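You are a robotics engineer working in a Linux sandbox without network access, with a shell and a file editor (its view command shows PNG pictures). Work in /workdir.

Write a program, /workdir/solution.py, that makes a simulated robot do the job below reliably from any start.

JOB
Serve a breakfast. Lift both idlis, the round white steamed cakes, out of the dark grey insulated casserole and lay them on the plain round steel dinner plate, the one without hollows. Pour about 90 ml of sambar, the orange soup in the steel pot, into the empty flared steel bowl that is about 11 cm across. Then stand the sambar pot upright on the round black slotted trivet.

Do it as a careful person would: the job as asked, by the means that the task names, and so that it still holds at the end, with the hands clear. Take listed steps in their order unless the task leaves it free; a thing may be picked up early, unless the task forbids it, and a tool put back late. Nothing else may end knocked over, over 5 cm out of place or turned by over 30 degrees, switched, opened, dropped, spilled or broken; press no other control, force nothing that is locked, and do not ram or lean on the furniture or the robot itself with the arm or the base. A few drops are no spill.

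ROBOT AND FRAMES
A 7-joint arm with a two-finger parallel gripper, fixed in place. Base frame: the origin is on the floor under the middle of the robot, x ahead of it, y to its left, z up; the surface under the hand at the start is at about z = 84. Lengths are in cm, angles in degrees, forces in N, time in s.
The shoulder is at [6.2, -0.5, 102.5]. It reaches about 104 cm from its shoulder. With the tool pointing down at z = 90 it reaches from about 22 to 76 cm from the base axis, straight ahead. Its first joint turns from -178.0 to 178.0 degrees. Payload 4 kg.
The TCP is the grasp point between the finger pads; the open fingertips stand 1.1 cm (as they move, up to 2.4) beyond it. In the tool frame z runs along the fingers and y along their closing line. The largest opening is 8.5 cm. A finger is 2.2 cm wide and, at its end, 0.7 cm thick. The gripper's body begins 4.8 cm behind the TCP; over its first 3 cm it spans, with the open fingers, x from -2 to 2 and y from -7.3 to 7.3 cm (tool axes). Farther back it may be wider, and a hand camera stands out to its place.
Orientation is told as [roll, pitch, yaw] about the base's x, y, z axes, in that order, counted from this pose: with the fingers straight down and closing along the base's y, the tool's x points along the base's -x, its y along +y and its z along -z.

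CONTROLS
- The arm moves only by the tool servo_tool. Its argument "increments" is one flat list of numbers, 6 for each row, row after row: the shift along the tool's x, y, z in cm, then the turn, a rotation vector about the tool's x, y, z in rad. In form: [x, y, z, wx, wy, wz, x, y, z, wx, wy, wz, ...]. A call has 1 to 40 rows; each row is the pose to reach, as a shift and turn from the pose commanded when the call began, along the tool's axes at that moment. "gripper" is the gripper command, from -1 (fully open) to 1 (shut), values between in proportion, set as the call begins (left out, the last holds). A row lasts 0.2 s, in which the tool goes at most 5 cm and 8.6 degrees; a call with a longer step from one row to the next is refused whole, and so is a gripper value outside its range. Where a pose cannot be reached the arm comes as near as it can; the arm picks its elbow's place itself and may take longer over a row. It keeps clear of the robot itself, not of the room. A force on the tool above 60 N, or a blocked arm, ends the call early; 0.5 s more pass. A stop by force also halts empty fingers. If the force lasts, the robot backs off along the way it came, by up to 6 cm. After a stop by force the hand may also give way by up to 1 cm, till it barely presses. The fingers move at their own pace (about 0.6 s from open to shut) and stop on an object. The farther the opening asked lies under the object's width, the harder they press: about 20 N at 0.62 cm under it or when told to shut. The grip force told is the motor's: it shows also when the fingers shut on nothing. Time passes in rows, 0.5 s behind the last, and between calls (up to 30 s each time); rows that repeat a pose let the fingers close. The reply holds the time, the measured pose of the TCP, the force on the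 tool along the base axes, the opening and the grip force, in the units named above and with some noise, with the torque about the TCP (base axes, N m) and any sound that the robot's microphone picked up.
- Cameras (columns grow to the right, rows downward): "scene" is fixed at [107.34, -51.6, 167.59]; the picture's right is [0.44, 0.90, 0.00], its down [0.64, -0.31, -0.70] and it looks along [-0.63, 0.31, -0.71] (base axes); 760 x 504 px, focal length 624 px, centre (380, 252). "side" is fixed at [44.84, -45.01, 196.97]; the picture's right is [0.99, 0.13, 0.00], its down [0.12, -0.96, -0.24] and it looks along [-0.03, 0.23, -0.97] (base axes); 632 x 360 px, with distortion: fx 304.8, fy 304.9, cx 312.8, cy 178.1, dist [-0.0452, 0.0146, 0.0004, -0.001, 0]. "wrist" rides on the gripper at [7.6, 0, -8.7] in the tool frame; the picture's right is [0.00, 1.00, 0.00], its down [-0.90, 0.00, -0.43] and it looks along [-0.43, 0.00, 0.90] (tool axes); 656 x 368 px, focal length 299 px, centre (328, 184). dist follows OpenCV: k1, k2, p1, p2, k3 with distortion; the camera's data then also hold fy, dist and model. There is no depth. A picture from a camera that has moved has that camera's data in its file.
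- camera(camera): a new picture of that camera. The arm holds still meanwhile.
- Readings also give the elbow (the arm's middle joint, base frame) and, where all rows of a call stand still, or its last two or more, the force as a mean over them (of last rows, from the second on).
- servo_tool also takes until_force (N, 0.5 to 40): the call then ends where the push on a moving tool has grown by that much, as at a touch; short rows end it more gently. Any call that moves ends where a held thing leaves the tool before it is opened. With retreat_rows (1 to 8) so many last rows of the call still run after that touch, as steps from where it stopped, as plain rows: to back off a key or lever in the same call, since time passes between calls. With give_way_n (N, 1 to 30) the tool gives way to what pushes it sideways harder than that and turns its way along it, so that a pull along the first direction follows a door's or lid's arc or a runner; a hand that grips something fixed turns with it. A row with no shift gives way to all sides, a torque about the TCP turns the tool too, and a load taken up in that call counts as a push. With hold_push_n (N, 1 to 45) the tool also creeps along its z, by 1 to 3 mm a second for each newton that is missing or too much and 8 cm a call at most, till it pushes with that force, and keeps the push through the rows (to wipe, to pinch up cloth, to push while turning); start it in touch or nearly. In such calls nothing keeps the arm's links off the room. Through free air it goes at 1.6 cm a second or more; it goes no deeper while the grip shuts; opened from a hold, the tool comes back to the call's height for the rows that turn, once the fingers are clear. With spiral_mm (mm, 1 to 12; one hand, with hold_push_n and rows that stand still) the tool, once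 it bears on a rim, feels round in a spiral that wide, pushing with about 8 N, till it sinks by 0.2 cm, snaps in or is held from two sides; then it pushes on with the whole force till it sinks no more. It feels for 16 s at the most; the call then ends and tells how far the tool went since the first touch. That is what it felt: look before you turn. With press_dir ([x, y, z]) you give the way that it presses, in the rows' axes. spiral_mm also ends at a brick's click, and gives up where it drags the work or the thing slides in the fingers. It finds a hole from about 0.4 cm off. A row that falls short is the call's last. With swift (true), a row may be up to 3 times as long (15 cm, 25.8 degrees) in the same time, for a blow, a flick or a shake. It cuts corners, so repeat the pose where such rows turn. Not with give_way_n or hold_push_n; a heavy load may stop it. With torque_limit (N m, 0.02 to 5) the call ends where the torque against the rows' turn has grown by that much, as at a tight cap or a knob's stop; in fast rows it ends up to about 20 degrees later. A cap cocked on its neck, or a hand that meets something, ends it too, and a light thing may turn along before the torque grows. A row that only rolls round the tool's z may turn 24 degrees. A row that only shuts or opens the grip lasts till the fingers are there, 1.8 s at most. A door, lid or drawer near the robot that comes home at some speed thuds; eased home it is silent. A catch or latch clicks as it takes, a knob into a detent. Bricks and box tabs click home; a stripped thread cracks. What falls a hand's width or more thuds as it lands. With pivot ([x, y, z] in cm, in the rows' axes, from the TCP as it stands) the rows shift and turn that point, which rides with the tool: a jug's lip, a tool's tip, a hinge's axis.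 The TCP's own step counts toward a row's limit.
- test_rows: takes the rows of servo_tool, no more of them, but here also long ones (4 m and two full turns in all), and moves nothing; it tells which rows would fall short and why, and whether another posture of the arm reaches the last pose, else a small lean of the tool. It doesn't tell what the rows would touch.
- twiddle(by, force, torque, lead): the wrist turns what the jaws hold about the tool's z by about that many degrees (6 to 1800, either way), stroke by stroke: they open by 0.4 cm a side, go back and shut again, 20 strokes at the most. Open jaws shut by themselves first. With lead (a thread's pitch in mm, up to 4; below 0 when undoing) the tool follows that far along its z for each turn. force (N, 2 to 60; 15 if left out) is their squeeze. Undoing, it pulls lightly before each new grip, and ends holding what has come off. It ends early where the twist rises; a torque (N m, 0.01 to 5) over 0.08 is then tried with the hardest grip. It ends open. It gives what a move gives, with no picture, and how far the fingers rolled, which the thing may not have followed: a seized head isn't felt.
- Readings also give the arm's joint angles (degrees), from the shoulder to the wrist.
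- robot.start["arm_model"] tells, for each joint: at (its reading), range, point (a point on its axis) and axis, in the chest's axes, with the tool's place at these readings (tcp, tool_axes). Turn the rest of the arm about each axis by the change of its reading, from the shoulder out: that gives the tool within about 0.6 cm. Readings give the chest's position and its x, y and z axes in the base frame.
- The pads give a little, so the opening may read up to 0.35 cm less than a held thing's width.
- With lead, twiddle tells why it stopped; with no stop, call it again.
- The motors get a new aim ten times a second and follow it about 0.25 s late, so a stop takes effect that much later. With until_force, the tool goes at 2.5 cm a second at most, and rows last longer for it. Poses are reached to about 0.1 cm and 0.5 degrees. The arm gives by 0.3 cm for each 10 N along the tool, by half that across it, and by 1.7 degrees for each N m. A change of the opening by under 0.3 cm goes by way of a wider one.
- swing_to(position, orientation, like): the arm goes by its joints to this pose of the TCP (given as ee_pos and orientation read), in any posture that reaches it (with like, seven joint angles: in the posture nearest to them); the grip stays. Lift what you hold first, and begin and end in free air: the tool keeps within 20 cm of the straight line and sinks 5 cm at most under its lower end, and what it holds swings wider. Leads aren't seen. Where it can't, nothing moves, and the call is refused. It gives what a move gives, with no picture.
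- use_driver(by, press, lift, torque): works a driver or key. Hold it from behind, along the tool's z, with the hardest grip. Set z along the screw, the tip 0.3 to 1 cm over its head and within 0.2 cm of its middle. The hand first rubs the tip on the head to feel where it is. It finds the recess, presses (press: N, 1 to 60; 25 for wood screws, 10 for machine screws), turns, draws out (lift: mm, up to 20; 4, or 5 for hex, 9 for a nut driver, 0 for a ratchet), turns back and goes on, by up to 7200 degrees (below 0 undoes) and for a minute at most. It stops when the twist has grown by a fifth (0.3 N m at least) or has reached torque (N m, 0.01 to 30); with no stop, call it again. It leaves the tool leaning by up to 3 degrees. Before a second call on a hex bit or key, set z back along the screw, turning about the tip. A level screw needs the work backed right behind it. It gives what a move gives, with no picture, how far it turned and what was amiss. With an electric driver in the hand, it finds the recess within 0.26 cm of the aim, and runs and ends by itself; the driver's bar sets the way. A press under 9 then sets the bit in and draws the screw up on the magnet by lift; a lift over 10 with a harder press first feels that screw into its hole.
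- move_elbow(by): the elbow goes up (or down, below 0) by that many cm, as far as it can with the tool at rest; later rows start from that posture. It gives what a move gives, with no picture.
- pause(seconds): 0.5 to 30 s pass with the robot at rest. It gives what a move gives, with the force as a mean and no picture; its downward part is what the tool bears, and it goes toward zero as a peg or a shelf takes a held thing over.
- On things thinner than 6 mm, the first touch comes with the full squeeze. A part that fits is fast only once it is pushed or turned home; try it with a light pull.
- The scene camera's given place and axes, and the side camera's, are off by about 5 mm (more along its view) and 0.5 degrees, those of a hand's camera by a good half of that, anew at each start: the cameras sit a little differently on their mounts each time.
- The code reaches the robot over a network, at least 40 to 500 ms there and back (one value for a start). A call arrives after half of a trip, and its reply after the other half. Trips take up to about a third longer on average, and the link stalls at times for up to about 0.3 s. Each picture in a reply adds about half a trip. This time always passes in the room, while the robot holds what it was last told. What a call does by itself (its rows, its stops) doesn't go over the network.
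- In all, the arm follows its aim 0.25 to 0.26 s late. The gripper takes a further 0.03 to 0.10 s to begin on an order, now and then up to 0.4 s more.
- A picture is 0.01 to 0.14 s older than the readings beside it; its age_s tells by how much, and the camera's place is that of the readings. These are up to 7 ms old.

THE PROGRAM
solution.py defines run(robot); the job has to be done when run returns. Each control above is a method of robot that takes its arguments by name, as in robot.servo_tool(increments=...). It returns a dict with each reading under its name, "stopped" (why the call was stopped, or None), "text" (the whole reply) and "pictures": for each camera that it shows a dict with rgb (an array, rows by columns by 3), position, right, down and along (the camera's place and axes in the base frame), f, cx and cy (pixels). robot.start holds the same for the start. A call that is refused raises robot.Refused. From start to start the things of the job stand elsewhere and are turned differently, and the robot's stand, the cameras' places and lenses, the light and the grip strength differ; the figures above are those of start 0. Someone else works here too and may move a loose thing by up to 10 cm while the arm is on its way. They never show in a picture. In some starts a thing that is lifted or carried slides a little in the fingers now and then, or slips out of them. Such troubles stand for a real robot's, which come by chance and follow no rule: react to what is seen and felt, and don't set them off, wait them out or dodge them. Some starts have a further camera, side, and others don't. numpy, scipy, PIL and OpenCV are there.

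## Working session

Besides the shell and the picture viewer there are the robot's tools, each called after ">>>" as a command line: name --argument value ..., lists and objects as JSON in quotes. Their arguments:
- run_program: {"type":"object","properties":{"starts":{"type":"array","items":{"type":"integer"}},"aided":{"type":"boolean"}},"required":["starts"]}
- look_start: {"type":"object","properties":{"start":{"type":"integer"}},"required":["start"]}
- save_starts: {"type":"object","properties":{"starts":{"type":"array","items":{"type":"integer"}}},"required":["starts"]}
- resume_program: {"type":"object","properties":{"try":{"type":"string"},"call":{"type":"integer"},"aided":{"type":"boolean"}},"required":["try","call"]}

Start 0 reads:
time_s: 0.0
ee_pos: [33.97, 16.17, 117.89]
orientation: [0.0, 0.0, 0.0]
ft_force: [0.9, 0.1, -0.6]
wrist_torque: [0.0, -0.02, -0.03]
gripper_width: 8.52
finger_force: 0.0
joint angles: [19.5, 1.9, -10.8, 80.2, 0.4, 97.9, 149.8]
elbow: [7.42, -0.21, 144.72]
chest position: [0.01, -0.01, 102.48]
chest axes: [[1.0, -0.0002, 0.0], [0.0002, 1.0, 0.0], [0.0, 0.0, 1.0]]
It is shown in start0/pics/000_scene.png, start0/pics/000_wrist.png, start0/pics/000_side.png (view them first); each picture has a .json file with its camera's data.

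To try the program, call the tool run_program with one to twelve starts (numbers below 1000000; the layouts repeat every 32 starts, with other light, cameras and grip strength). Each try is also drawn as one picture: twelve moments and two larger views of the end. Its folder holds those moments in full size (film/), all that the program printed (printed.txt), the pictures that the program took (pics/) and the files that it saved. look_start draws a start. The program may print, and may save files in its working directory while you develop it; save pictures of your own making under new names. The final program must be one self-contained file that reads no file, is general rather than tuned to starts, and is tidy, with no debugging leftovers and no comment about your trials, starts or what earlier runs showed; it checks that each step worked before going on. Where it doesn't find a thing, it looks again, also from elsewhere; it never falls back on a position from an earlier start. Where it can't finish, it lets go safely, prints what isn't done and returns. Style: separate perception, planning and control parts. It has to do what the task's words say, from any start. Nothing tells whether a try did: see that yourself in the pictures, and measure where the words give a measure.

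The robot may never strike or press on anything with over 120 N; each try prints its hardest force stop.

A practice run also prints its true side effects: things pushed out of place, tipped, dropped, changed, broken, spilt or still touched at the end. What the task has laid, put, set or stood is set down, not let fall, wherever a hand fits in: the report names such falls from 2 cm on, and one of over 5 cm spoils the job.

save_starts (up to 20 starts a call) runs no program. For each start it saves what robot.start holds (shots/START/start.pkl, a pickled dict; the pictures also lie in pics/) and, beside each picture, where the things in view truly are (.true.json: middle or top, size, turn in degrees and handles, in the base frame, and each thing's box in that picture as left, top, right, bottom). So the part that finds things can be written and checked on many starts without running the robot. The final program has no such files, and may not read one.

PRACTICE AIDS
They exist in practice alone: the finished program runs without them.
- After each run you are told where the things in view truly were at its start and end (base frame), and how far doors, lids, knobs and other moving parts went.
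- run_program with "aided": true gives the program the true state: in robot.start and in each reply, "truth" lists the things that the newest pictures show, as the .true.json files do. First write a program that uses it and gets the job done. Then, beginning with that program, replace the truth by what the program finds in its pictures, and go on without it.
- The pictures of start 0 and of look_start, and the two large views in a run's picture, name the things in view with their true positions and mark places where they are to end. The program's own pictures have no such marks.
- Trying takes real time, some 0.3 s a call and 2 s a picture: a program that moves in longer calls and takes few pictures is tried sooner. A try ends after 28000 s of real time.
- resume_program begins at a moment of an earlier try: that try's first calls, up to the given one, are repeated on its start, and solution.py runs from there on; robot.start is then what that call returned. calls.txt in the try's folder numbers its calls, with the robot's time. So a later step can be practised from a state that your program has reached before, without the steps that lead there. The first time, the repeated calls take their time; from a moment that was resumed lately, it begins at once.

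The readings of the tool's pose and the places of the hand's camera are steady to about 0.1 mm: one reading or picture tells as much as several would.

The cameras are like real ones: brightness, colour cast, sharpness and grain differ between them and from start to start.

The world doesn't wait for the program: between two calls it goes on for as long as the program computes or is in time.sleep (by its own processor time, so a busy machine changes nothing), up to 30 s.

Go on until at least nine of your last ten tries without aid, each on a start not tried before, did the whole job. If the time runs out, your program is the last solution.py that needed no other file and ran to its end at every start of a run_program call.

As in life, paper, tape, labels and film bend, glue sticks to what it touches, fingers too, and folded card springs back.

```bash
cd /workdir; ls -laR . | head -50; cat start0/pics/*.json; nproc; free -g; python3 -c "import cv2, scipy, numpy; print(cv2.__version__, scipy.__version__, numpy.__version__)"; pip list 2>/dev/null
```

```text
.:
total 16
drwxr-xr-x  4 agent agent 4096 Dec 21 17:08 .
drwxr-xr-x 22 root  root  4096 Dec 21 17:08 ..
drwxr-xr-x  2 agent agent 4096 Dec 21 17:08 pics
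drwxr-xr-x  3 agent agent 4096 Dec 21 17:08 start0

./pics:
total 8
drwxr-xr-x 2 agent agent 4096 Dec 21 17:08 .
drwxr-xr-x 4 agent agent 4096 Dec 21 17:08 ..

./start0:
total 12
drwxr-xr-x 3 agent agent 4096 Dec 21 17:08 .
drwxr-xr-x 4 agent agent 4096 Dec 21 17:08 ..
drwxr-xr-x 2 agent agent 4096 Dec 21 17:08 pics

./start0/pics:
total 1140
drwxr-xr-x 2 agent agent   4096 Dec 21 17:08 .
drwxr-xr-x 3 agent agent   4096 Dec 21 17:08 ..
-rw-r--r-- 1 agent agent    196 Jan  1  1970 000_scene.json
-rw-r--r-- 1 agent agent 516321 Jan  1  1970 000_scene.png
-rw-r--r-- 1 agent agent    274 Jan  1  1970 000_side.json
-rw-r--r-- 1 agent agent 297193 Jan  1  1970 000_side.png
-rw-r--r-- 1 agent agent    192 Jan  1  1970 000_wrist.json
-rw-r--r-- 1 agent agent 327330 Jan  1  1970 000_wrist.png
{"position": [107.34, -51.6, 167.59], "right": [0.4416, 0.8972, 0.0], "down": [0.6377, -0.3139, -0.7035], "along": [-0.6312, 0.3107, -0.7107], "f": 624.4, "cx": 380.0, "cy": 252.0, "age_s": 0.113}{"position": [44.84, -45.01, 196.97], "right": [0.9919, 0.1266, 0.0], "down": [0.1231, -0.9639, -0.2361], "along": [-0.0299, 0.2342, -0.9717], "f": 304.8, "cx": 312.8, "cy": 178.1, "fy": 304.9, "dist": [-0.0452, 0.0146, 0.0004, -0.001, 0], "model": "radial", "age_s": 0.096}{"position": [26.34, 16.24, 126.61], "right": [0.0001, 1.0, -0.0], "down": [0.9026, -0.0001, 0.4307], "along": [0.4307, -0.0002, -0.9026], "f": 299.1, "cx": 328.0, "cy": 184.0, "age_s": 0.038}2
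               total        used        free      shared  buff/cache   available
Mem:               3           0           3           0           0           3
Swap:              0           0           0
4.12.0 1.16.1 2.3.5
```

View /workdir/start0/pics/000_scene.png

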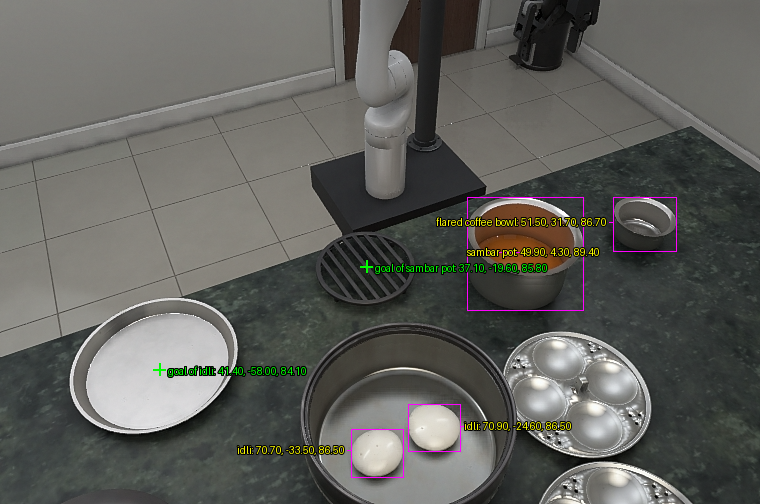

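View /workdir/start0/pics/000_wrist.png

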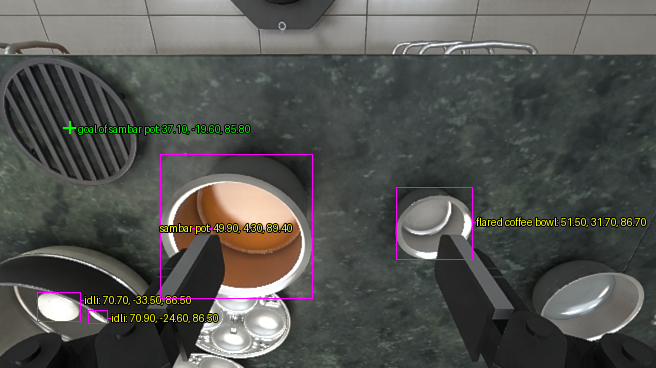

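View /workdir/start0/pics/000_side.png

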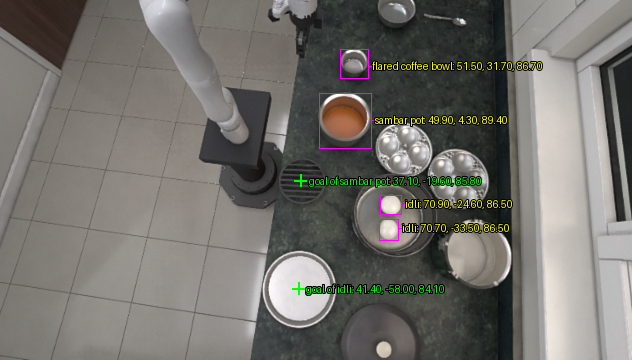

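>>> save_starts --starts '[0,1,2,3,4,5,6,7,8,9,10,11,12,13,14,15,16,17,18,19]'

```text
shots/0: start.pkl, pics/000_scene.true.json, pics/000_wrist.true.json, pics/000_side.true.json
shots/1: start.pkl, pics/000_scene.true.json, pics/000_wrist.true.json, pics/000_side.true.json
shots/2: start.pkl, pics/000_scene.true.json, pics/000_wrist.true.json, pics/000_side.true.json
shots/3: start.pkl, pics/000_scene.true.json, pics/000_wrist.true.json, pics/000_side.true.json
shots/4: start.pkl, pics/000_scene.true.json, pics/000_wrist.true.json, pics/000_side.true.json
shots/5: start.pkl, pics/000_scene.true.json, pics/000_wrist.true.json, pics/000_side.true.json
shots/6: start.pkl, pics/000_scene.true.json, pics/000_wrist.true.json, pics/000_side.true.json
shots/7: start.pkl, pics/000_scene.true.json, pics/000_wrist.true.json, pics/000_side.true.json
shots/8: start.pkl, pics/000_scene.true.json, pics/000_wrist.true.json, pics/000_side.true.json
shots/9: start.pkl, pics/000_scene.true.json, pics/000_wrist.true.json, pics/000_side.true.json
shots/10: start.pkl, pics/000_scene.true.json, pics/000_wrist.true.json, pics/000_side.true.json
shots/11: start.pkl, pics/000_scene.true.json, pics/000_wrist.true.json, pics/000_side.true.json
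shots/12: start.pkl, pics/000_scene.true.json, pics/000_wrist.true.json, pics/000_side.true.json
shots/13: start.pkl, pics/000_scene.true.json, pics/000_wrist.true.json, pics/000_side.true.json
shots/14: start.pkl, pics/000_scene.true.json, pics/000_wrist.true.json, pics/000_side.true.json
shots/15: start.pkl, pics/000_scene.true.json, pics/000_wrist.true.json, pics/000_side.true.json
shots/16: start.pkl, pics/000_scene.true.json, pics/000_wrist.true.json, pics/000_side.true.json
shots/17: start.pkl, pics/000_scene.true.json, pics/000_wrist.true.json, pics/000_side.true.json
shots/18: start.pkl, pics/000_scene.true.json, pics/000_wrist.true.json, pics/000_side.true.json
shots/19: start.pkl, pics/000_scene.true.json, pics/000_wrist.true.json, pics/000_side.true.json
```

```bash
cd /workdir; ls -R shots/0; cat shots/0/pics/*.true.json; python3 -c "
import pickle
s=pickle.load(open('shots/0/start.pkl','rb'))
for k,v in s.items():
    if k=='pictures':
        for c,p in v.items(): print(c,{a:(b if a!='rgb' else b.shape) for a,b in p.items()})
    else: print(k,v)
"
```

```text
shots/0:
pics
start.pkl

shots/0/pics:
000_scene.json
000_scene.png
000_scene.true.json
000_side.json
000_side.png
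000_side.true.json
000_wrist.json
000_wrist.png
000_wrist.true.json
{"time_s": 0.0, "things": [{"name": "idli", "centre": [70.9, -24.6, 86.5], "corners": [[74.4, -24.6, 86.4], [70.7, -20.9, 86.4], [67.0, -24.6, 86.2], [70.7, -28.3, 86.3]], "top_z": 87.8, "box": [408, 404, 460, 451]}, {"name": "steel plate", "top": [41.4, -58.0, 84.1], "size": [14.5, 14.5], "yaw": 86.0}, {"name": "idli", "centre": [70.7, -33.5, 86.5], "corners": [[74.0, -33.7, 86.4], [70.6, -30.0, 86.5], [67.3, -33.7, 86.2], [70.6, -37.4, 86.1]], "top_z": 87.7, "box": [351, 429, 403, 477]}, {"name": "sambar pot", "centre": [49.9, 4.3, 89.4], "size": [19.4, 19.4, 10.9], "yaw": 94.0, "tilt": 0, "foot_top_z": [84.0, 94.9], "box": [467, 197, 583, 310]}, {"name": "flared coffee bowl", "centre": [51.5, 31.7, 86.7], "size": [11.2, 11.2, 5.5], "yaw": 25.0, "tilt": 0, "foot_top_z": [84.0, 89.5], "box": [613, 197, 676, 251]}, {"name": "trivet", "top": [37.1, -19.6, 85.8], "size": [12.2, 12.2], "yaw": 5.0}]}{"time_s": 0.0, "things": [{"name": "idli", "centre": [70.9, -24.6, 86.5], "corners": [[74.4, -24.6, 86.4], [70.7, -20.9, 86.4], [67.0, -24.6, 86.2], [70.7, -28.3, 86.3]], "top_z": 87.8, "box": [380, 195, 401, 214]}, {"name": "steel plate", "top": [41.4, -58.0, 84.1], "size": [14.5, 14.5], "yaw": 86.0}, {"name": "idli", "centre": [70.7, -33.5, 86.5], "corners": [[74.0, -33.7, 86.4], [70.6, -30.0, 86.5], [67.3, -33.7, 86.2], [70.6, -37.4, 86.1]], "top_z": 87.7, "box": [379, 219, 398, 240]}, {"name": "sambar pot", "centre": [49.9, 4.3, 89.4], "size": [19.4, 19.4, 10.9], "yaw": 94.0, "tilt": 0, "foot_top_z": [84.0, 94.9], "box": [319, 93, 371, 148]}, {"name": "flared coffee bowl", "centre": [51.5, 31.7, 86.7], "size": [11.2, 11.2, 5.5], "yaw": 25.0, "tilt": 0, "foot_top_z": [84.0, 89.5], "box": [340, 49, 368, 78]},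 {"name": "trivet", "top": [37.1, -19.6, 85.8], "size": [12.2, 12.2], "yaw": 5.0}]}{"time_s": 0.0, "things": [{"name": "idli", "centre": [70.9, -24.6, 86.5], "corners": [[74.4, -24.6, 86.4], [70.7, -20.9, 86.4], [67.0, -24.6, 86.2], [70.7, -28.3, 86.3]], "top_z": 87.8, "box": [88, 310, 107, 323]}, {"name": "steel plate", "top": [41.4, -58.0, 84.1], "size": [14.5, 14.5], "yaw": 86.0}, {"name": "idli", "centre": [70.7, -33.5, 86.5], "corners": [[74.0, -33.7, 86.4], [70.6, -30.0, 86.5], [67.3, -33.7, 86.2], [70.6, -37.4, 86.1]], "top_z": 87.7, "box": [37, 292, 80, 321]}, {"name": "sambar pot", "centre": [49.9, 4.3, 89.4], "size": [19.4, 19.4, 10.9], "yaw": 94.0, "tilt": 0, "foot_top_z": [84.0, 94.9], "box": [160, 154, 312, 298]}, {"name": "flared coffee bowl", "centre": [51.5, 31.7, 86.7], "size": [11.2, 11.2, 5.5], "yaw": 25.0, "tilt": 0, "foot_top_z": [84.0, 89.5], "box": [396, 187, 472, 259]}, {"name": "trivet", "top": [37.1, -19.6, 85.8], "size": [12.2, 12.2], "yaw": 5.0}]}stopped None
text time_s: 0.0
ee_pos: [33.97, 16.17, 117.89]
orientation: [0.0, 0.0, 0.0]
ft_force: [0.9, 0.1, -0.6]
wrist_torque: [0.0, -0.02, -0.03]
gripper_width: 8.52
finger_force: 0.0
joint angles: [19.5, 1.9, -10.8, 80.2, 0.4, 97.9, 149.8]
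elbow: [7.42, -0.21, 144.72]
chest position: [0.01, -0.01, 102.48]
chest axes: [[1.0, -0.0002, 0.0], [0.0002, 1.0, 0.0], [0.0, 0.0, 1.0]]
time_s 0.0
ee_pos [33.97, 16.17, 117.89]
orientation [0.0, 0.0, 0.0]
ft_force [0.9, 0.1, -0.6]
wrist_torque [0.0, -0.02, -0.03]
gripper_width 8.52
finger_force 0.0
joint angles [19.5, 1.9, -10.8, 80.2, 0.4, 97.9, 149.8]
elbow [7.42, -0.21, 144.72]
chest position [0.01, -0.01, 102.48]
chest axes [[1.0, -0.0002, 0.0], [0.0002, 1.0, 0.0], [0.0, 0.0, 1.0]]
scene {'position': array([107.34, -51.6 , 167.59]), 'right': array([0.4416, 0.8972, 0.    ]), 'down': array([ 0.6377, -0.3139, -0.7035]), 'along': array([-0.6312,  0.3107, -0.7107]), 'f': 624.4, 'cx': 380.0, 'cy': 252.0, 'age_s': 0.113, 'rgb': (504, 760, 3)}
wrist {'position': array([ 26.34,  16.24, 126.61]), 'right': array([ 1.e-04,  1.e+00, -0.e+00]), 'down': array([ 9.026e-01, -1.000e-04,  4.307e-01]), 'along': array([ 4.307e-01, -2.000e-04, -9.026e-01]), 'f': 299.1, 'cx': 328.0, 'cy': 184.0, 'age_s': 0.038, 'rgb': (368, 656, 3)}
side {'position': array([ 44.84, -45.01, 196.97]), 'right': array([0.9919, 0.1266, 0.    ]), 'down': array([ 0.1231, -0.9639, -0.2361]), 'along': array([-0.0299,  0.2342, -0.9717]), 'f': 304.8, 'cx': 312.8, 'cy': 178.1, 'fy': 304.9, 'dist': array([-0.0452,  0.0146,  0.0004, -0.001 ,  0.    ]), 'model': 'radial', 'age_s': 0.096, 'rgb': (360, 632, 3)}
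arm_model {'at': [19.53, 1.93, -10.76, 80.23, 0.36, 97.89, 149.76], 'range': [[-175.0, 175.0], [-126.0, 126.0], [-175.0, 175.0], [2.0, 145.0], [-175.0, 175.0], [-117.0, 117.0], [-175.0, 175.0]], 'point': [[6.0, 0.0, -12.84], [6.18, -0.51, 0.0], [7.06, -0.87, 21.03], [7.4, -0.08, 42.06], [24.92, 10.86, 44.92], [33.98, 16.16, 46.37], [33.97, 16.17, 29.62]], 'axis': [[0.0, 0.0, 1.0], [-0.3343, 0.9425, 0.0], [-0.0317, -0.0112, -0.9994], [-0.5042, 0.8636, 0.0063], [-0.8559, -0.4987, -0.1371], [-0.5035, 0.864, 0.0], [0.0002, 0.0, 1.0]], 'slides': [False, False, False, False, False, False, False], 'tcp': [33.97, 16.17, 15.42], 'tool_axes': [[-1.0, 0.0001, 0.0002], [0.0001, 1.0, 0.0], [-0.0002, 0.0, -1.0]]}
```

>>> save_starts --starts '[20,21,22,23,24,25,26,27,28,29,30,31]'

```text
shots/20: start.pkl, pics/000_scene.true.json, pics/000_wrist.true.json, pics/000_side.true.json
shots/21: start.pkl, pics/000_scene.true.json, pics/000_wrist.true.json, pics/000_side.true.json
shots/22: start.pkl, pics/000_scene.true.json, pics/000_wrist.true.json, pics/000_side.true.json
shots/23: start.pkl, pics/000_scene.true.json, pics/000_wrist.true.json, pics/000_side.true.json
shots/24: start.pkl, pics/000_scene.true.json, pics/000_wrist.true.json, pics/000_side.true.json
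shots/25: start.pkl, pics/000_scene.true.json, pics/000_wrist.true.json, pics/000_side.true.json
shots/26: start.pkl, pics/000_scene.true.json, pics/000_wrist.true.json, pics/000_side.true.json
shots/27: start.pkl, pics/000_scene.true.json, pics/000_wrist.true.json, pics/000_side.true.json
shots/28: start.pkl, pics/000_scene.true.json, pics/000_wrist.true.json, pics/000_side.true.json
shots/29: start.pkl, pics/000_scene.true.json, pics/000_wrist.true.json, pics/000_side.true.json
shots/30: start.pkl, pics/000_scene.true.json, pics/000_wrist.true.json, pics/000_side.true.json
shots/31: start.pkl, pics/000_scene.true.json, pics/000_wrist.true.json, pics/000_side.true.json
```

```bash
cd /workdir; mkdir -p dev; cat > dev/sum.py <<'E'
import pickle,json,glob,numpy as np,cv2
for i in range(32):
    s=pickle.load(open(f'shots/{i}/start.pkl','rb'))
    th={}
    for f in glob.glob(f'shots/{i}/pics/*.true.json'):
        for t in json.load(open(f))['things']:
            p=t.get('centre',t.get('top'))
            th[(t['name'],tuple(p))]=t
    print(i,s['ee_pos'],s['orientation'],'sh',s['arm_model']['point'][1],s['chest position'],list(s['pictures']), [ (p['rgb'].shape[:2],round(p['f'])) for p in s['pictures'].values()])
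    print('    ',' | '.join(f"{k[0][:6]} {k[1]} {t.get('size','')}" for k,t in sorted(th.items())))
E
python3 dev/sum.py
```

```text
0 [33.97, 16.17, 117.89] [0.0, 0.0, 0.0] sh [6.18, -0.51, 0.0] [0.01, -0.01, 102.48] ['scene', 'wrist', 'side'] [((504, 760), 624), ((368, 656), 299), ((360, 632), 305)]
     flared (51.5, 31.7, 86.7) [11.2, 11.2, 5.5] | idli (70.7, -33.5, 86.5)  | idli (70.9, -24.6, 86.5)  | sambar (49.9, 4.3, 89.4) [19.4, 19.4, 10.9] | steel  (41.4, -58.0, 84.1) [14.5, 14.5] | trivet (37.1, -19.6, 85.8) [12.2, 12.2]
1 [40.59, 23.11, 110.3] [0.0, 0.0, 0.0] sh [6.2, -0.5, 0.0] [0.0, -0.02, 102.46] ['scene', 'wrist', 'side'] [((504, 760), 621), ((368, 656), 299), ((360, 632), 238)]
     flared (41.4, 45.3, 86.7) [11.2, 11.2, 5.5] | idli (65.7, -33.5, 86.5)  | idli (65.9, -24.6, 86.5)  | sambar (37.2, 6.9, 89.4) [19.4, 19.4, 10.9] | steel  (37.3, -46.8, 84.1) [14.5, 14.5] | trivet (38.6, -19.1, 85.8) [12.2, 12.2]
2 [36.52, 9.01, 118.42] [0.0, 0.0, 0.0] sh [6.46, 0.27, 0.0] [0.01, 0.02, 102.48] ['scene', 'wrist', 'side'] [((504, 760), 575), ((368, 656), 299), ((360, 632), 327)]
     flared (55.4, 32.5, 86.7) [11.2, 11.2, 5.5] | idli (60.7, -28.5, 86.5)  | idli (60.9, -19.6, 86.5)  | sambar (37.6, 11.1, 89.4) [19.4, 19.4, 10.9] | small  (64.6, 2.9, 86.2) [22.1, 22.1, 4.4] | steel  (29.6, -44.4, 84.1) [14.5, 14.5] | trivet (25.5, -13.5, 84.9) [18.0, 18.0, 1.8] | trivet (25.5, -13.5, 85.8) [12.2, 12.2]
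3 [28.13, -24.99, 112.57] [0.0, 0.0, 0.0] sh [5.6, -0.35, 0.0] [-0.01, 0.0, 102.49] ['scene', 'wrist', 'side'] [((504, 760), 604), ((368, 656), 299), ((360, 632), 295)]
     flared (39.9, 29.6, 86.7) [11.2, 11.2, 5.5] | idli (65.7, -33.5, 86.5)  | idli (65.9, -24.6, 86.5)  | sambar (44.5, 4.2, 89.4) [19.4, 19.4, 10.9] | steel  (34.3, -43.1, 84.1) [14.5, 14.5] | steel  (34.3, -43.1, 85.1) [25.4, 25.4, 2.2] | trivet (37.9, -18.6, 84.9) [18.0, 18.0, 1.8] | trivet (37.9, -18.6, 85.8) [12.2, 12.2]
4 [45.21, -1.2, 112.74] [0.0, -0.1, -0.1] sh [6.44, 0.31, 0.0] [-0.0, 0.01, 102.48] ['scene', 'wrist', 'side'] [((504, 760), 663), ((368, 656), 299), ((360, 632), 466)]
     flared (57.6, 33.2, 86.7) [11.2, 11.2, 5.5] | idli (70.7, -33.5, 86.5)  | idli (70.9, -24.6, 86.5)  | sambar (47.3, 7.9, 89.4) [19.4, 19.4, 10.9] | small  (74.6, -2.1, 86.2) [22.1, 22.1, 4.4] | steel  (38.8, -45.7, 84.1) [14.5, 14.5] | trivet (39.8, -18.8, 84.9) [18.0, 18.0, 1.8] | trivet (39.8, -18.8, 85.8) [12.2, 12.2]
5 [44.46, 3.51, 112.82] [0.0, 0.0, 0.0] sh [5.63, -0.39, 0.0] [-0.0, 0.0, 102.48] ['scene', 'wrist', 'side'] [((504, 760), 530), ((368, 656), 299), ((360, 632), 466)]
     flared (24.2, 47.2, 86.7) [11.2, 11.2, 5.5] | idli (60.7, -33.5, 86.5)  | idli (60.9, -24.6, 86.5)  | insula (60.7, -29.1, 89.5) [28.7, 28.7, 11.0] | sambar (27.6, 5.6, 89.4) [19.4, 19.4, 10.9] | small  (64.6, -2.1, 86.2) [22.1, 22.1, 4.4] | steel  (33.0, -44.0, 84.1) [14.5, 14.5] | trivet (31.0, -19.0, 84.9) [18.0, 18.0, 1.8] | trivet (31.0, -19.0, 85.8) [12.2, 12.2]
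6 [37.61, 1.34, 114.23] [0.0, 0.0, 0.0] sh [6.49, 0.21, 0.0] [-0.0, -0.0, 102.48] ['scene', 'wrist', 'side'] [((504, 760), 492), ((368, 656), 299), ((360, 632), 308)]
     flared (42.1, 50.7, 86.7) [11.2, 11.2, 5.5] | idli (65.7, -28.5, 86.5)  | idli (65.9, -19.6, 86.5)  | sambar (35.5, 8.2, 89.4) [19.4, 19.4, 10.9] | small  (69.6, 2.9, 86.2) [22.1, 22.1, 4.4] | steel  (36.1, -51.8, 84.1) [14.5, 14.5] | trivet (36.0, -14.0, 84.9) [18.0, 18.0, 1.8] | trivet (36.0, -14.0, 85.8) [12.2, 12.2]
7 [39.92, -18.86, 112.83] [0.0, 0.0, 0.0] sh [5.93, -0.53, 0.0] [-0.01, -0.01, 102.48] ['scene', 'wrist', 'side'] [((504, 760), 501), ((368, 656), 299), ((360, 632), 276)]
     flared (33.8, 45.6, 86.7) [11.2, 11.2, 5.5] | idli (65.7, -33.5, 86.5)  | idli (65.9, -24.6, 86.5)  | insula (65.7, -29.1, 89.5) [28.7, 28.7, 11.0] | sambar (43.3, 8.2, 89.4) [19.4, 19.4, 10.9] | small  (69.6, -2.1, 86.2) [22.1, 22.1, 4.4] | steel  (34.7, -59.9, 84.1) [14.5, 14.5] | trivet (31.5, -14.6, 84.9) [18.0, 18.0, 1.8] | trivet (31.5, -14.6, 85.8) [12.2, 12.2]
8 [35.18, -13.4, 121.13] [0.0, -0.1, 0.0] sh [6.0, -0.54, 0.0] [0.0, 0.0, 102.49] ['scene', 'wrist', 'side'] [((504, 760), 599), ((368, 656), 299), ((360, 632), 466)]
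     flared (43.4, 30.9, 86.7) [11.2, 11.2, 5.5] | idli (65.7, -33.5, 86.5)  | idli (65.9, -24.6, 86.5)  | sambar (44.3, 5.4, 89.4) [19.4, 19.4, 10.9] | steel  (38.0, -44.0, 84.1) [14.5, 14.5] | trivet (36.0, -19.0, 84.9) [18.0, 18.0, 1.8] | trivet (36.0, -19.0, 85.8) [12.2, 12.2]
9 [37.61, 0.34, 113.45] [0.0, 0.0, 0.0] sh [6.52, 0.14, 0.0] [-0.0, 0.01, 102.47] ['scene', 'wrist', 'side'] [((504, 760), 573), ((368, 656), 299), ((360, 632), 413)]
     flared (36.5, 43.1, 86.7) [11.2, 11.2, 5.5] | idli (60.7, -28.5, 86.5)  | idli (60.9, -19.6, 86.5)  | insula (60.7, -24.1, 89.5) [28.7, 28.7, 11.0] | sambar (29.1, 15.5, 89.4) [19.4, 19.4, 10.9] | small  (64.6, 2.9, 86.2) [22.1, 22.1, 4.4] | steel  (28.5, -44.6, 84.1) [14.5, 14.5] | trivet (28.7, -14.4, 84.9) [18.0, 18.0, 1.8] | trivet (28.7, -14.4, 85.8) [12.2, 12.2]
10 [37.93, -25.97, 112.8] [0.0, 0.0, 0.0] sh [5.81, -0.5, 0.0] [-0.02, 0.0, 102.5] ['scene', 'wrist', 'side'] [((504, 760), 581), ((368, 656), 299), ((360, 632), 418)]
     flared (59.6, 19.7, 86.7) [11.2, 11.2, 5.5] | idli (65.7, -33.5, 86.5)  | idli (65.9, -24.6, 86.5)  | insula (65.7, -29.1, 89.5) [28.7, 28.7, 11.0] | sambar (37.2, 9.9, 89.4) [19.4, 19.4, 10.9] | steel  (33.7, -48.2, 84.1) [14.5, 14.5] | steel  (33.7, -48.2, 85.1) [25.4, 25.4, 2.2] | trivet (36.0, -19.0, 84.9) [18.0, 18.0, 1.8] | trivet (36.0, -19.0, 85.8) [12.2, 12.2]
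11 [18.61, -32.7, 117.15] [0.0, 0.0, 0.0] sh [5.61, -0.37, 0.0] [-0.0, -0.01, 102.49] ['scene', 'wrist', 'side'] [((504, 760), 518), ((368, 656), 299), ((360, 632), 350)]
     flared (44.6, 24.0, 86.7) [11.2, 11.2, 5.5] | idli (65.7, -33.5, 86.5)  | idli (65.9, -24.6, 86.5)  | sambar (31.5, 2.1, 89.4) [19.4, 19.4, 10.9] | steel  (32.1, -44.8, 84.1) [14.5, 14.5] | steel  (32.1, -44.8, 85.1) [25.4, 25.4, 2.2] | trivet (36.0, -19.0, 84.9) [18.0, 18.0, 1.8] | trivet (36.0, -19.0, 85.8) [12.2, 12.2]
12 [38.17, -31.02, 112.75] [0.0, 0.0, 0.0] sh [5.71, -0.45, 0.0] [-0.01, -0.0, 102.47] ['scene', 'wrist', 'side'] [((504, 760), 594), ((368, 656), 299), ((360, 632), 345)]
     flared (44.7, 46.8, 86.7) [11.2, 11.2, 5.5] | idli (70.7, -33.5, 86.5)  | idli (70.9, -24.6, 86.5)  | insula (70.7, -29.1, 89.5) [28.7, 28.7, 11.0] | sambar (51.2, 5.3, 89.4) [19.4, 19.4, 10.9] | steel  (43.0, -44.0, 84.1) [14.5, 14.5] | steel  (43.0, -44.0, 85.1) [25.4, 25.4, 2.2] | trivet (37.0, -18.3, 84.9) [18.0, 18.0, 1.8] | trivet (37.0, -18.3, 85.8) [12.2, 12.2]
13 [25.15, -27.98, 112.47] [0.0, 0.0, 0.0] sh [5.56, -0.31, 0.0] [0.0, -0.01, 102.48] ['scene', 'wrist', 'side'] [((504, 760), 418), ((368, 656), 299), ((360, 632), 419)]
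     flared (33.1, 32.4, 86.7) [11.2, 11.2, 5.5] | idli (65.7, -33.5, 86.5)  | idli (65.9, -24.6, 86.5)  | sambar (45.7, 6.1, 89.4) [19.4, 19.4, 10.9] | steel  (35.1, -53.0, 84.1) [14.5, 14.5] | steel  (35.1, -53.0, 85.1) [25.4, 25.4, 2.2] | trivet (34.5, -23.1, 84.9) [18.0, 18.0, 1.8] | trivet (34.5, -23.1, 85.8) [12.2, 12.2]
14 [37.61, -1.82, 120.3] [0.0, -0.1, -0.1] sh [6.52, 0.15, 0.0] [-0.01, 0.0, 102.47] ['scene', 'wrist', 'side'] [((504, 760), 521), ((368, 656), 299), ((360, 632), 386)]
     flared (35.3, 25.4, 86.7) [11.2, 11.2, 5.5] | idli (70.7, -38.5, 86.5)  | idli (70.9, -29.6, 86.5)  | sambar (45.4, 2.6, 89.4) [19.4, 19.4, 10.9] | steel  (38.3, -48.6, 84.1) [14.5, 14.5] | trivet (41.0, -24.0, 84.9) [18.0, 18.0, 1.8] | trivet (41.0, -24.0, 85.8) [12.2, 12.2]
15 [42.18, 14.51, 115.09] [0.0, 0.0, 0.0] sh [5.92, -0.53, 0.0] [-0.0, 0.02, 102.48] ['scene', 'wrist', 'side'] [((504, 760), 692), ((368, 656), 299), ((360, 632), 416)]
     flared (44.2, 43.1, 86.7) [11.2, 11.2, 5.5] | idli (65.7, -38.5, 86.5)  | idli (65.9, -29.6, 86.5)  | sambar (42.3, 0.2, 89.4) [19.4, 19.4, 10.9] | steel  (35.7, -57.2, 84.1) [14.5, 14.5] | trivet (36.0, -24.0, 85.8) [12.2, 12.2]
16 [33.72, -16.66, 120.94] [0.0, 0.0, 0.0] sh [5.95, -0.54, 0.0] [0.0, 0.0, 102.49] ['scene', 'wrist', 'side'] [((504, 760), 554), ((368, 656), 299), ((360, 632), 358)]
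     flared (41.8, 30.9, 86.7) [11.2, 11.2, 5.5] | idli (65.7, -33.5, 86.5)  | idli (65.9, -24.6, 86.5)  | sambar (37.1, 10.9, 89.4) [19.4, 19.4, 10.9] | steel  (34.5, -55.2, 84.1) [14.5, 14.5] | trivet (36.0, -19.0, 84.9) [18.0, 18.0, 1.8] | trivet (36.0, -19.0, 85.8) [12.2, 12.2]
17 [36.85, 7.69, 115.4] [0.0, 0.0, -0.1] sh [6.48, 0.24, 0.0] [-0.03, 0.02, 102.48] ['scene', 'wrist', 'side'] [((504, 760), 591), ((368, 656), 299), ((360, 632), 380)]
     flared (53.8, 31.3, 86.7) [11.2, 11.2, 5.5] | idli (70.7, -33.5, 86.5)  | idli (70.9, -24.6, 86.5)  | sambar (47.8, 5.1, 89.4) [19.4, 19.4, 10.9] | steel  (39.8, -52.5, 84.1) [14.5, 14.5] | trivet (41.0, -19.0, 84.9) [18.0, 18.0, 1.8] | trivet (41.0, -19.0, 85.8) [12.2, 12.2]
18 [43.29, 15.5, 112.31] [0.0, 0.0, 0.0] sh [5.94, -0.53, 0.0] [-0.01, -0.0, 102.48] ['scene', 'wrist', 'side'] [((504, 760), 501), ((368, 656), 299), ((360, 632), 466)]
     flared (48.5, 37.8, 86.7) [11.2, 11.2, 5.5] | idli (65.7, -33.5, 86.5)  | idli (65.9, -24.6, 86.5)  | sambar (32.7, 11.2, 89.4) [19.4, 19.4, 10.9] | small  (69.6, -2.1, 86.2) [22.1, 22.1, 4.4] | steel  (38.0, -44.0, 84.1) [14.5, 14.5] | trivet (36.0, -19.0, 84.9) [18.0, 18.0, 1.8] | trivet (36.0, -19.0, 85.8) [12.2, 12.2]
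19 [37.6, 1.33, 118.62] [0.0, -0.1, 0.0] sh [6.49, 0.22, 0.0] [0.01, 0.0, 102.47] ['scene', 'wrist', 'side'] [((504, 760), 460), ((368, 656), 299), ((360, 632), 323)]
     flared (63.5, 27.2, 86.7) [11.2, 11.2, 5.5] | idli (70.7, -28.5, 86.5)  | idli (70.9, -19.6, 86.5)  | sambar (39.2, 21.2, 89.4) [19.4, 19.4, 10.9] | steel  (43.0, -39.0, 84.1) [14.5, 14.5] | trivet (44.1, -4.9, 84.9) [18.0, 18.0, 1.8] | trivet (44.1, -4.9, 85.8) [12.2, 12.2]
20 [33.28, 17.52, 119.89] [0.0, 0.0, 0.0] sh [6.27, -0.46, 0.0] [-0.01, -0.0, 102.47] ['scene', 'wrist', 'side'] [((504, 760), 567), ((368, 656), 299), ((360, 632), 372)]
     flared (23.2, 22.7, 86.7) [11.2, 11.2, 5.5] | idli (60.7, -33.5, 86.5)  | idli (60.9, -24.6, 86.5)  | sambar (32.0, 4.1, 89.4) [19.4, 19.4, 10.9] | steel  (29.8, -43.2, 84.1) [14.5, 14.5] | trivet (27.8, -17.4, 85.8) [12.2, 12.2]
21 [25.22, -27.93, 117.95] [0.0, 0.0, 0.0] sh [5.7, -0.44, 0.0] [-0.01, -0.0, 102.48] ['scene', 'wrist', 'side'] [((504, 760), 609), ((368, 656), 299), ((360, 632), 466)]
     flared (47.7, 35.4, 86.7) [11.2, 11.2, 5.5] | idli (60.7, -33.5, 86.5)  | idli (60.9, -24.6, 86.5)  | sambar (39.5, 3.9, 89.4) [19.4, 19.4, 10.9] | steel  (28.7, -54.4, 84.1) [14.5, 14.5] | steel  (28.7, -54.4, 85.1) [25.4, 25.4, 2.2] | trivet (30.8, -28.6, 84.9) [18.0, 18.0, 1.8] | trivet (30.8, -28.6, 85.8) [12.2, 12.2]
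22 [24.77, -28.29, 113.53] [0.0, 0.0, 0.0] sh [5.56, -0.31, 0.0] [-0.01, -0.02, 102.5] ['scene', 'wrist', 'side'] [((504, 760), 692), ((368, 656), 299), ((360, 632), 350)]
     flared (53.5, 26.5, 86.7) [11.2, 11.2, 5.5] | idli (65.7, -33.5, 86.5)  | idli (65.9, -24.6, 86.5)  | sambar (37.5, 2.4, 89.4) [19.4, 19.4, 10.9] | steel  (33.9, -53.4, 84.1) [14.5, 14.5] | steel  (33.9, -53.4, 85.1) [25.4, 25.4, 2.2] | trivet (36.0, -19.0, 84.9) [18.0, 18.0, 1.8] | trivet (36.0, -19.0, 85.8) [12.2, 12.2]
23 [38.99, -24.38, 115.0] [0.0, 0.0, 0.0] sh [5.8, -0.5, 0.0] [-0.01, -0.0, 102.48] ['scene', 'wrist', 'side'] [((504, 760), 536), ((368, 656), 299), ((360, 632), 466)]
     flared (64.1, 31.0, 86.7) [11.2, 11.2, 5.5] | idli (70.7, -28.5, 86.5)  | idli (70.9, -19.6, 86.5)  | insula (70.7, -24.1, 89.5) [28.7, 28.7, 11.0] | sambar (46.2, 11.3, 89.4) [19.4, 19.4, 10.9] | steel  (39.0, -37.1, 84.1) [14.5, 14.5] | steel  (39.0, -37.1, 85.1) [25.4, 25.4, 2.2] | trivet (41.0, -14.0, 84.9) [18.0, 18.0, 1.8] | trivet (41.0, -14.0, 85.8) [12.2, 12.2]
24 [37.62, 1.23, 116.58] [0.0, 0.0, 0.0] sh [6.51, 0.17, 0.0] [0.02, -0.01, 102.48] ['scene', 'wrist', 'side'] [((504, 760), 591), ((368, 656), 299), ((360, 632), 466)]
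     flared (32.3, 42.2, 86.7) [11.2, 11.2, 5.5] | idli (65.7, -28.5, 86.5)  | idli (65.9, -19.6, 86.5)  | sambar (35.4, 12.4, 89.4) [19.4, 19.4, 10.9] | small  (69.6, 2.9, 86.2) [22.1, 22.1, 4.4] | steel  (35.1, -38.2, 84.1) [14.5, 14.5] | trivet (35.7, -12.0, 84.9) [18.0, 18.0, 1.8] | trivet (35.7, -12.0, 85.8) [12.2, 12.2]
25 [35.45, -29.29, 116.81] [0.0, 0.0, 0.0] sh [5.68, -0.43, 0.0] [0.0, 0.0, 102.47] ['scene', 'wrist', 'side'] [((504, 760), 654), ((368, 656), 299), ((360, 632), 449)]
     flared (39.9, 23.7, 86.7) [11.2, 11.2, 5.5] | idli (65.7, -38.5, 86.5)  | idli (65.9, -29.6, 86.5)  | insula (65.7, -34.1, 89.5) [28.7, 28.7, 11.0] | sambar (40.1, 1.4, 89.4) [19.4, 19.4, 10.9] | steel  (33.2, -62.5, 84.1) [14.5, 14.5] | trivet (36.3, -30.0, 84.9) [18.0, 18.0, 1.8] | trivet (36.3, -30.0, 85.8) [12.2, 12.2]
26 [40.93, -17.03, 110.3] [0.0, 0.0, 0.0] sh [5.95, -0.53, 0.0] [0.0, 0.01, 102.49] ['scene', 'wrist', 'side'] [((504, 760), 626), ((368, 656), 299), ((360, 632), 427)]
     flared (42.1, 38.3, 86.7) [11.2, 11.2, 5.5] | idli (65.7, -38.5, 86.5)  | idli (65.9, -29.6, 86.5)  | insula (65.7, -34.1, 89.5) [28.7, 28.7, 11.0] | sambar (45.4, 19.3, 89.4) [19.4, 19.4, 10.9] | small  (69.6, -7.1, 86.2) [22.1, 22.1, 4.4] | steel  (38.0, -49.0, 84.1) [14.5, 14.5] | steel  (38.0, -49.0, 85.1) [25.4, 25.4, 2.2] | trivet (31.3, -24.4, 84.9) [18.0, 18.0, 1.8] | trivet (31.3, -24.4, 85.8) [12.2, 12.2]
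27 [25.87, -27.29, 119.63] [-0.1, 0.0, 0.0] sh [5.77, -0.49, 0.0] [0.02, 0.01, 102.48] ['scene', 'wrist', 'side'] [((504, 760), 510), ((368, 656), 299), ((360, 632), 343)]
     flared (26.3, 41.7, 86.7) [11.2, 11.2, 5.5] | idli (60.7, -33.5, 86.5)  | idli (60.9, -24.6, 86.5)  | sambar (35.8, 3.1, 89.4) [19.4, 19.4, 10.9] | steel  (30.8, -47.4, 84.1) [14.5, 14.5] | steel  (30.8, -47.4, 85.1) [25.4, 25.4, 2.2] | trivet (35.8, -21.6, 84.9) [18.0, 18.0, 1.8] | trivet (35.8, -21.6, 85.8) [12.2, 12.2]
28 [34.25, -15.55, 120.56] [0.0, 0.0, 0.0] sh [5.97, -0.54, 0.0] [-0.0, -0.01, 102.48] ['scene', 'wrist', 'side'] [((504, 760), 509), ((368, 656), 299), ((360, 632), 377)]
     flared (56.2, 35.6, 86.7) [11.2, 11.2, 5.5] | idli (65.7, -33.5, 86.5)  | idli (65.9, -24.6, 86.5)  | sambar (39.9, 8.0, 89.4) [19.4, 19.4, 10.9] | steel  (36.2, -49.1, 84.1) [14.5, 14.5] | trivet (39.6, -16.6, 84.9) [18.0, 18.0, 1.8] | trivet (39.6, -16.6, 85.8) [12.2, 12.2]
29 [34.47, -15.08, 116.62] [0.0, 0.0, 0.0] sh [5.82, -0.51, 0.0] [-0.0, 0.01, 102.48] ['scene', 'wrist', 'side'] [((504, 760), 523), ((368, 656), 299), ((360, 632), 374)]
     flared (56.5, 25.9, 86.7) [11.2, 11.2, 5.5] | idli (65.7, -28.5, 86.5)  | idli (65.9, -19.6, 86.5)  | insula (65.7, -24.1, 89.5) [28.7, 28.7, 11.0] | sambar (33.8, 10.7, 89.4) [19.4, 19.4, 10.9] | steel  (37.8, -60.1, 84.1) [14.5, 14.5] | trivet (37.1, -12.0, 84.9) [18.0, 18.0, 1.8] | trivet (37.1, -12.0, 85.8) [12.2, 12.2]
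30 [37.36, -4.67, 119.22] [0.0, 0.0, 0.0] sh [5.56, 0.3, 0.0] [0.01, 0.0, 102.48] ['scene', 'wrist', 'side'] [((504, 760), 528), ((368, 656), 299), ((360, 632), 405)]
     flared (53.7, 39.8, 86.7) [11.2, 11.2, 5.5] | idli (65.7, -33.5, 86.5)  | idli (65.9, -24.6, 86.5)  | sambar (40.8, 5.5, 89.4) [19.4, 19.4, 10.9] | steel  (38.0, -44.0, 84.1) [14.5, 14.5] | trivet (31.8, -21.0, 84.9) [18.0, 18.0, 1.8] | trivet (31.8, -21.0, 85.8) [12.2, 12.2]
31 [37.65, -0.85, 120.95] [0.0, -0.1, -0.1] sh [6.51, 0.16, 0.0] [0.02, 0.01, 102.48] ['scene', 'wrist', 'side'] [((504, 760), 637), ((368, 656), 299), ((360, 632), 323)]
     flared (52.6, 27.1, 86.7) [11.2, 11.2, 5.5] | idli (70.7, -33.5, 86.5)  | idli (70.9, -24.6, 86.5)  | sambar (41.2, 4.3, 89.4) [19.4, 19.4, 10.9] | steel  (39.4, -57.4, 84.1) [14.5, 14.5] | trivet (37.5, -20.2, 84.9) [18.0, 18.0, 1.8] | trivet (37.5, -20.2, 85.8) [12.2, 12.2]
```

```bash
cd /workdir; cat > dev/mont.py <<'E'
import pickle,json,glob,numpy as np,cv2
for cam,cols,rows in (('scene',3,3),('side',3,4),('wrist',3,4)):
    ims=[]
    for i in range(32):
        s=pickle.load(open(f'shots/{i}/start.pkl','rb'))
        im=s['pictures'][cam]['rgb'][:,:,::-1].copy()
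        cv2.putText(im,str(i),(5,25),0,1,(0,255,255),2)
        ims.append(im)
    n=cols*rows
    for k in range(0,32,n):
        b=ims[k:k+n]
        b+= [np.zeros_like(ims[0])]*(n-len(b))
        cv2.imwrite(f'dev/m_{cam}{k//n}.jpg',np.vstack([np.hstack(b[r*cols:(r+1)*cols]) for r in range(rows)]),[1,88])
E
python3 dev/mont.py; ls dev
```

```text
m_scene0.jpg
m_scene1.jpg
m_scene2.jpg
m_scene3.jpg
m_side0.jpg
m_side1.jpg
m_side2.jpg
m_wrist0.jpg
m_wrist1.jpg
m_wrist2.jpg
mont.py
sum.py
```

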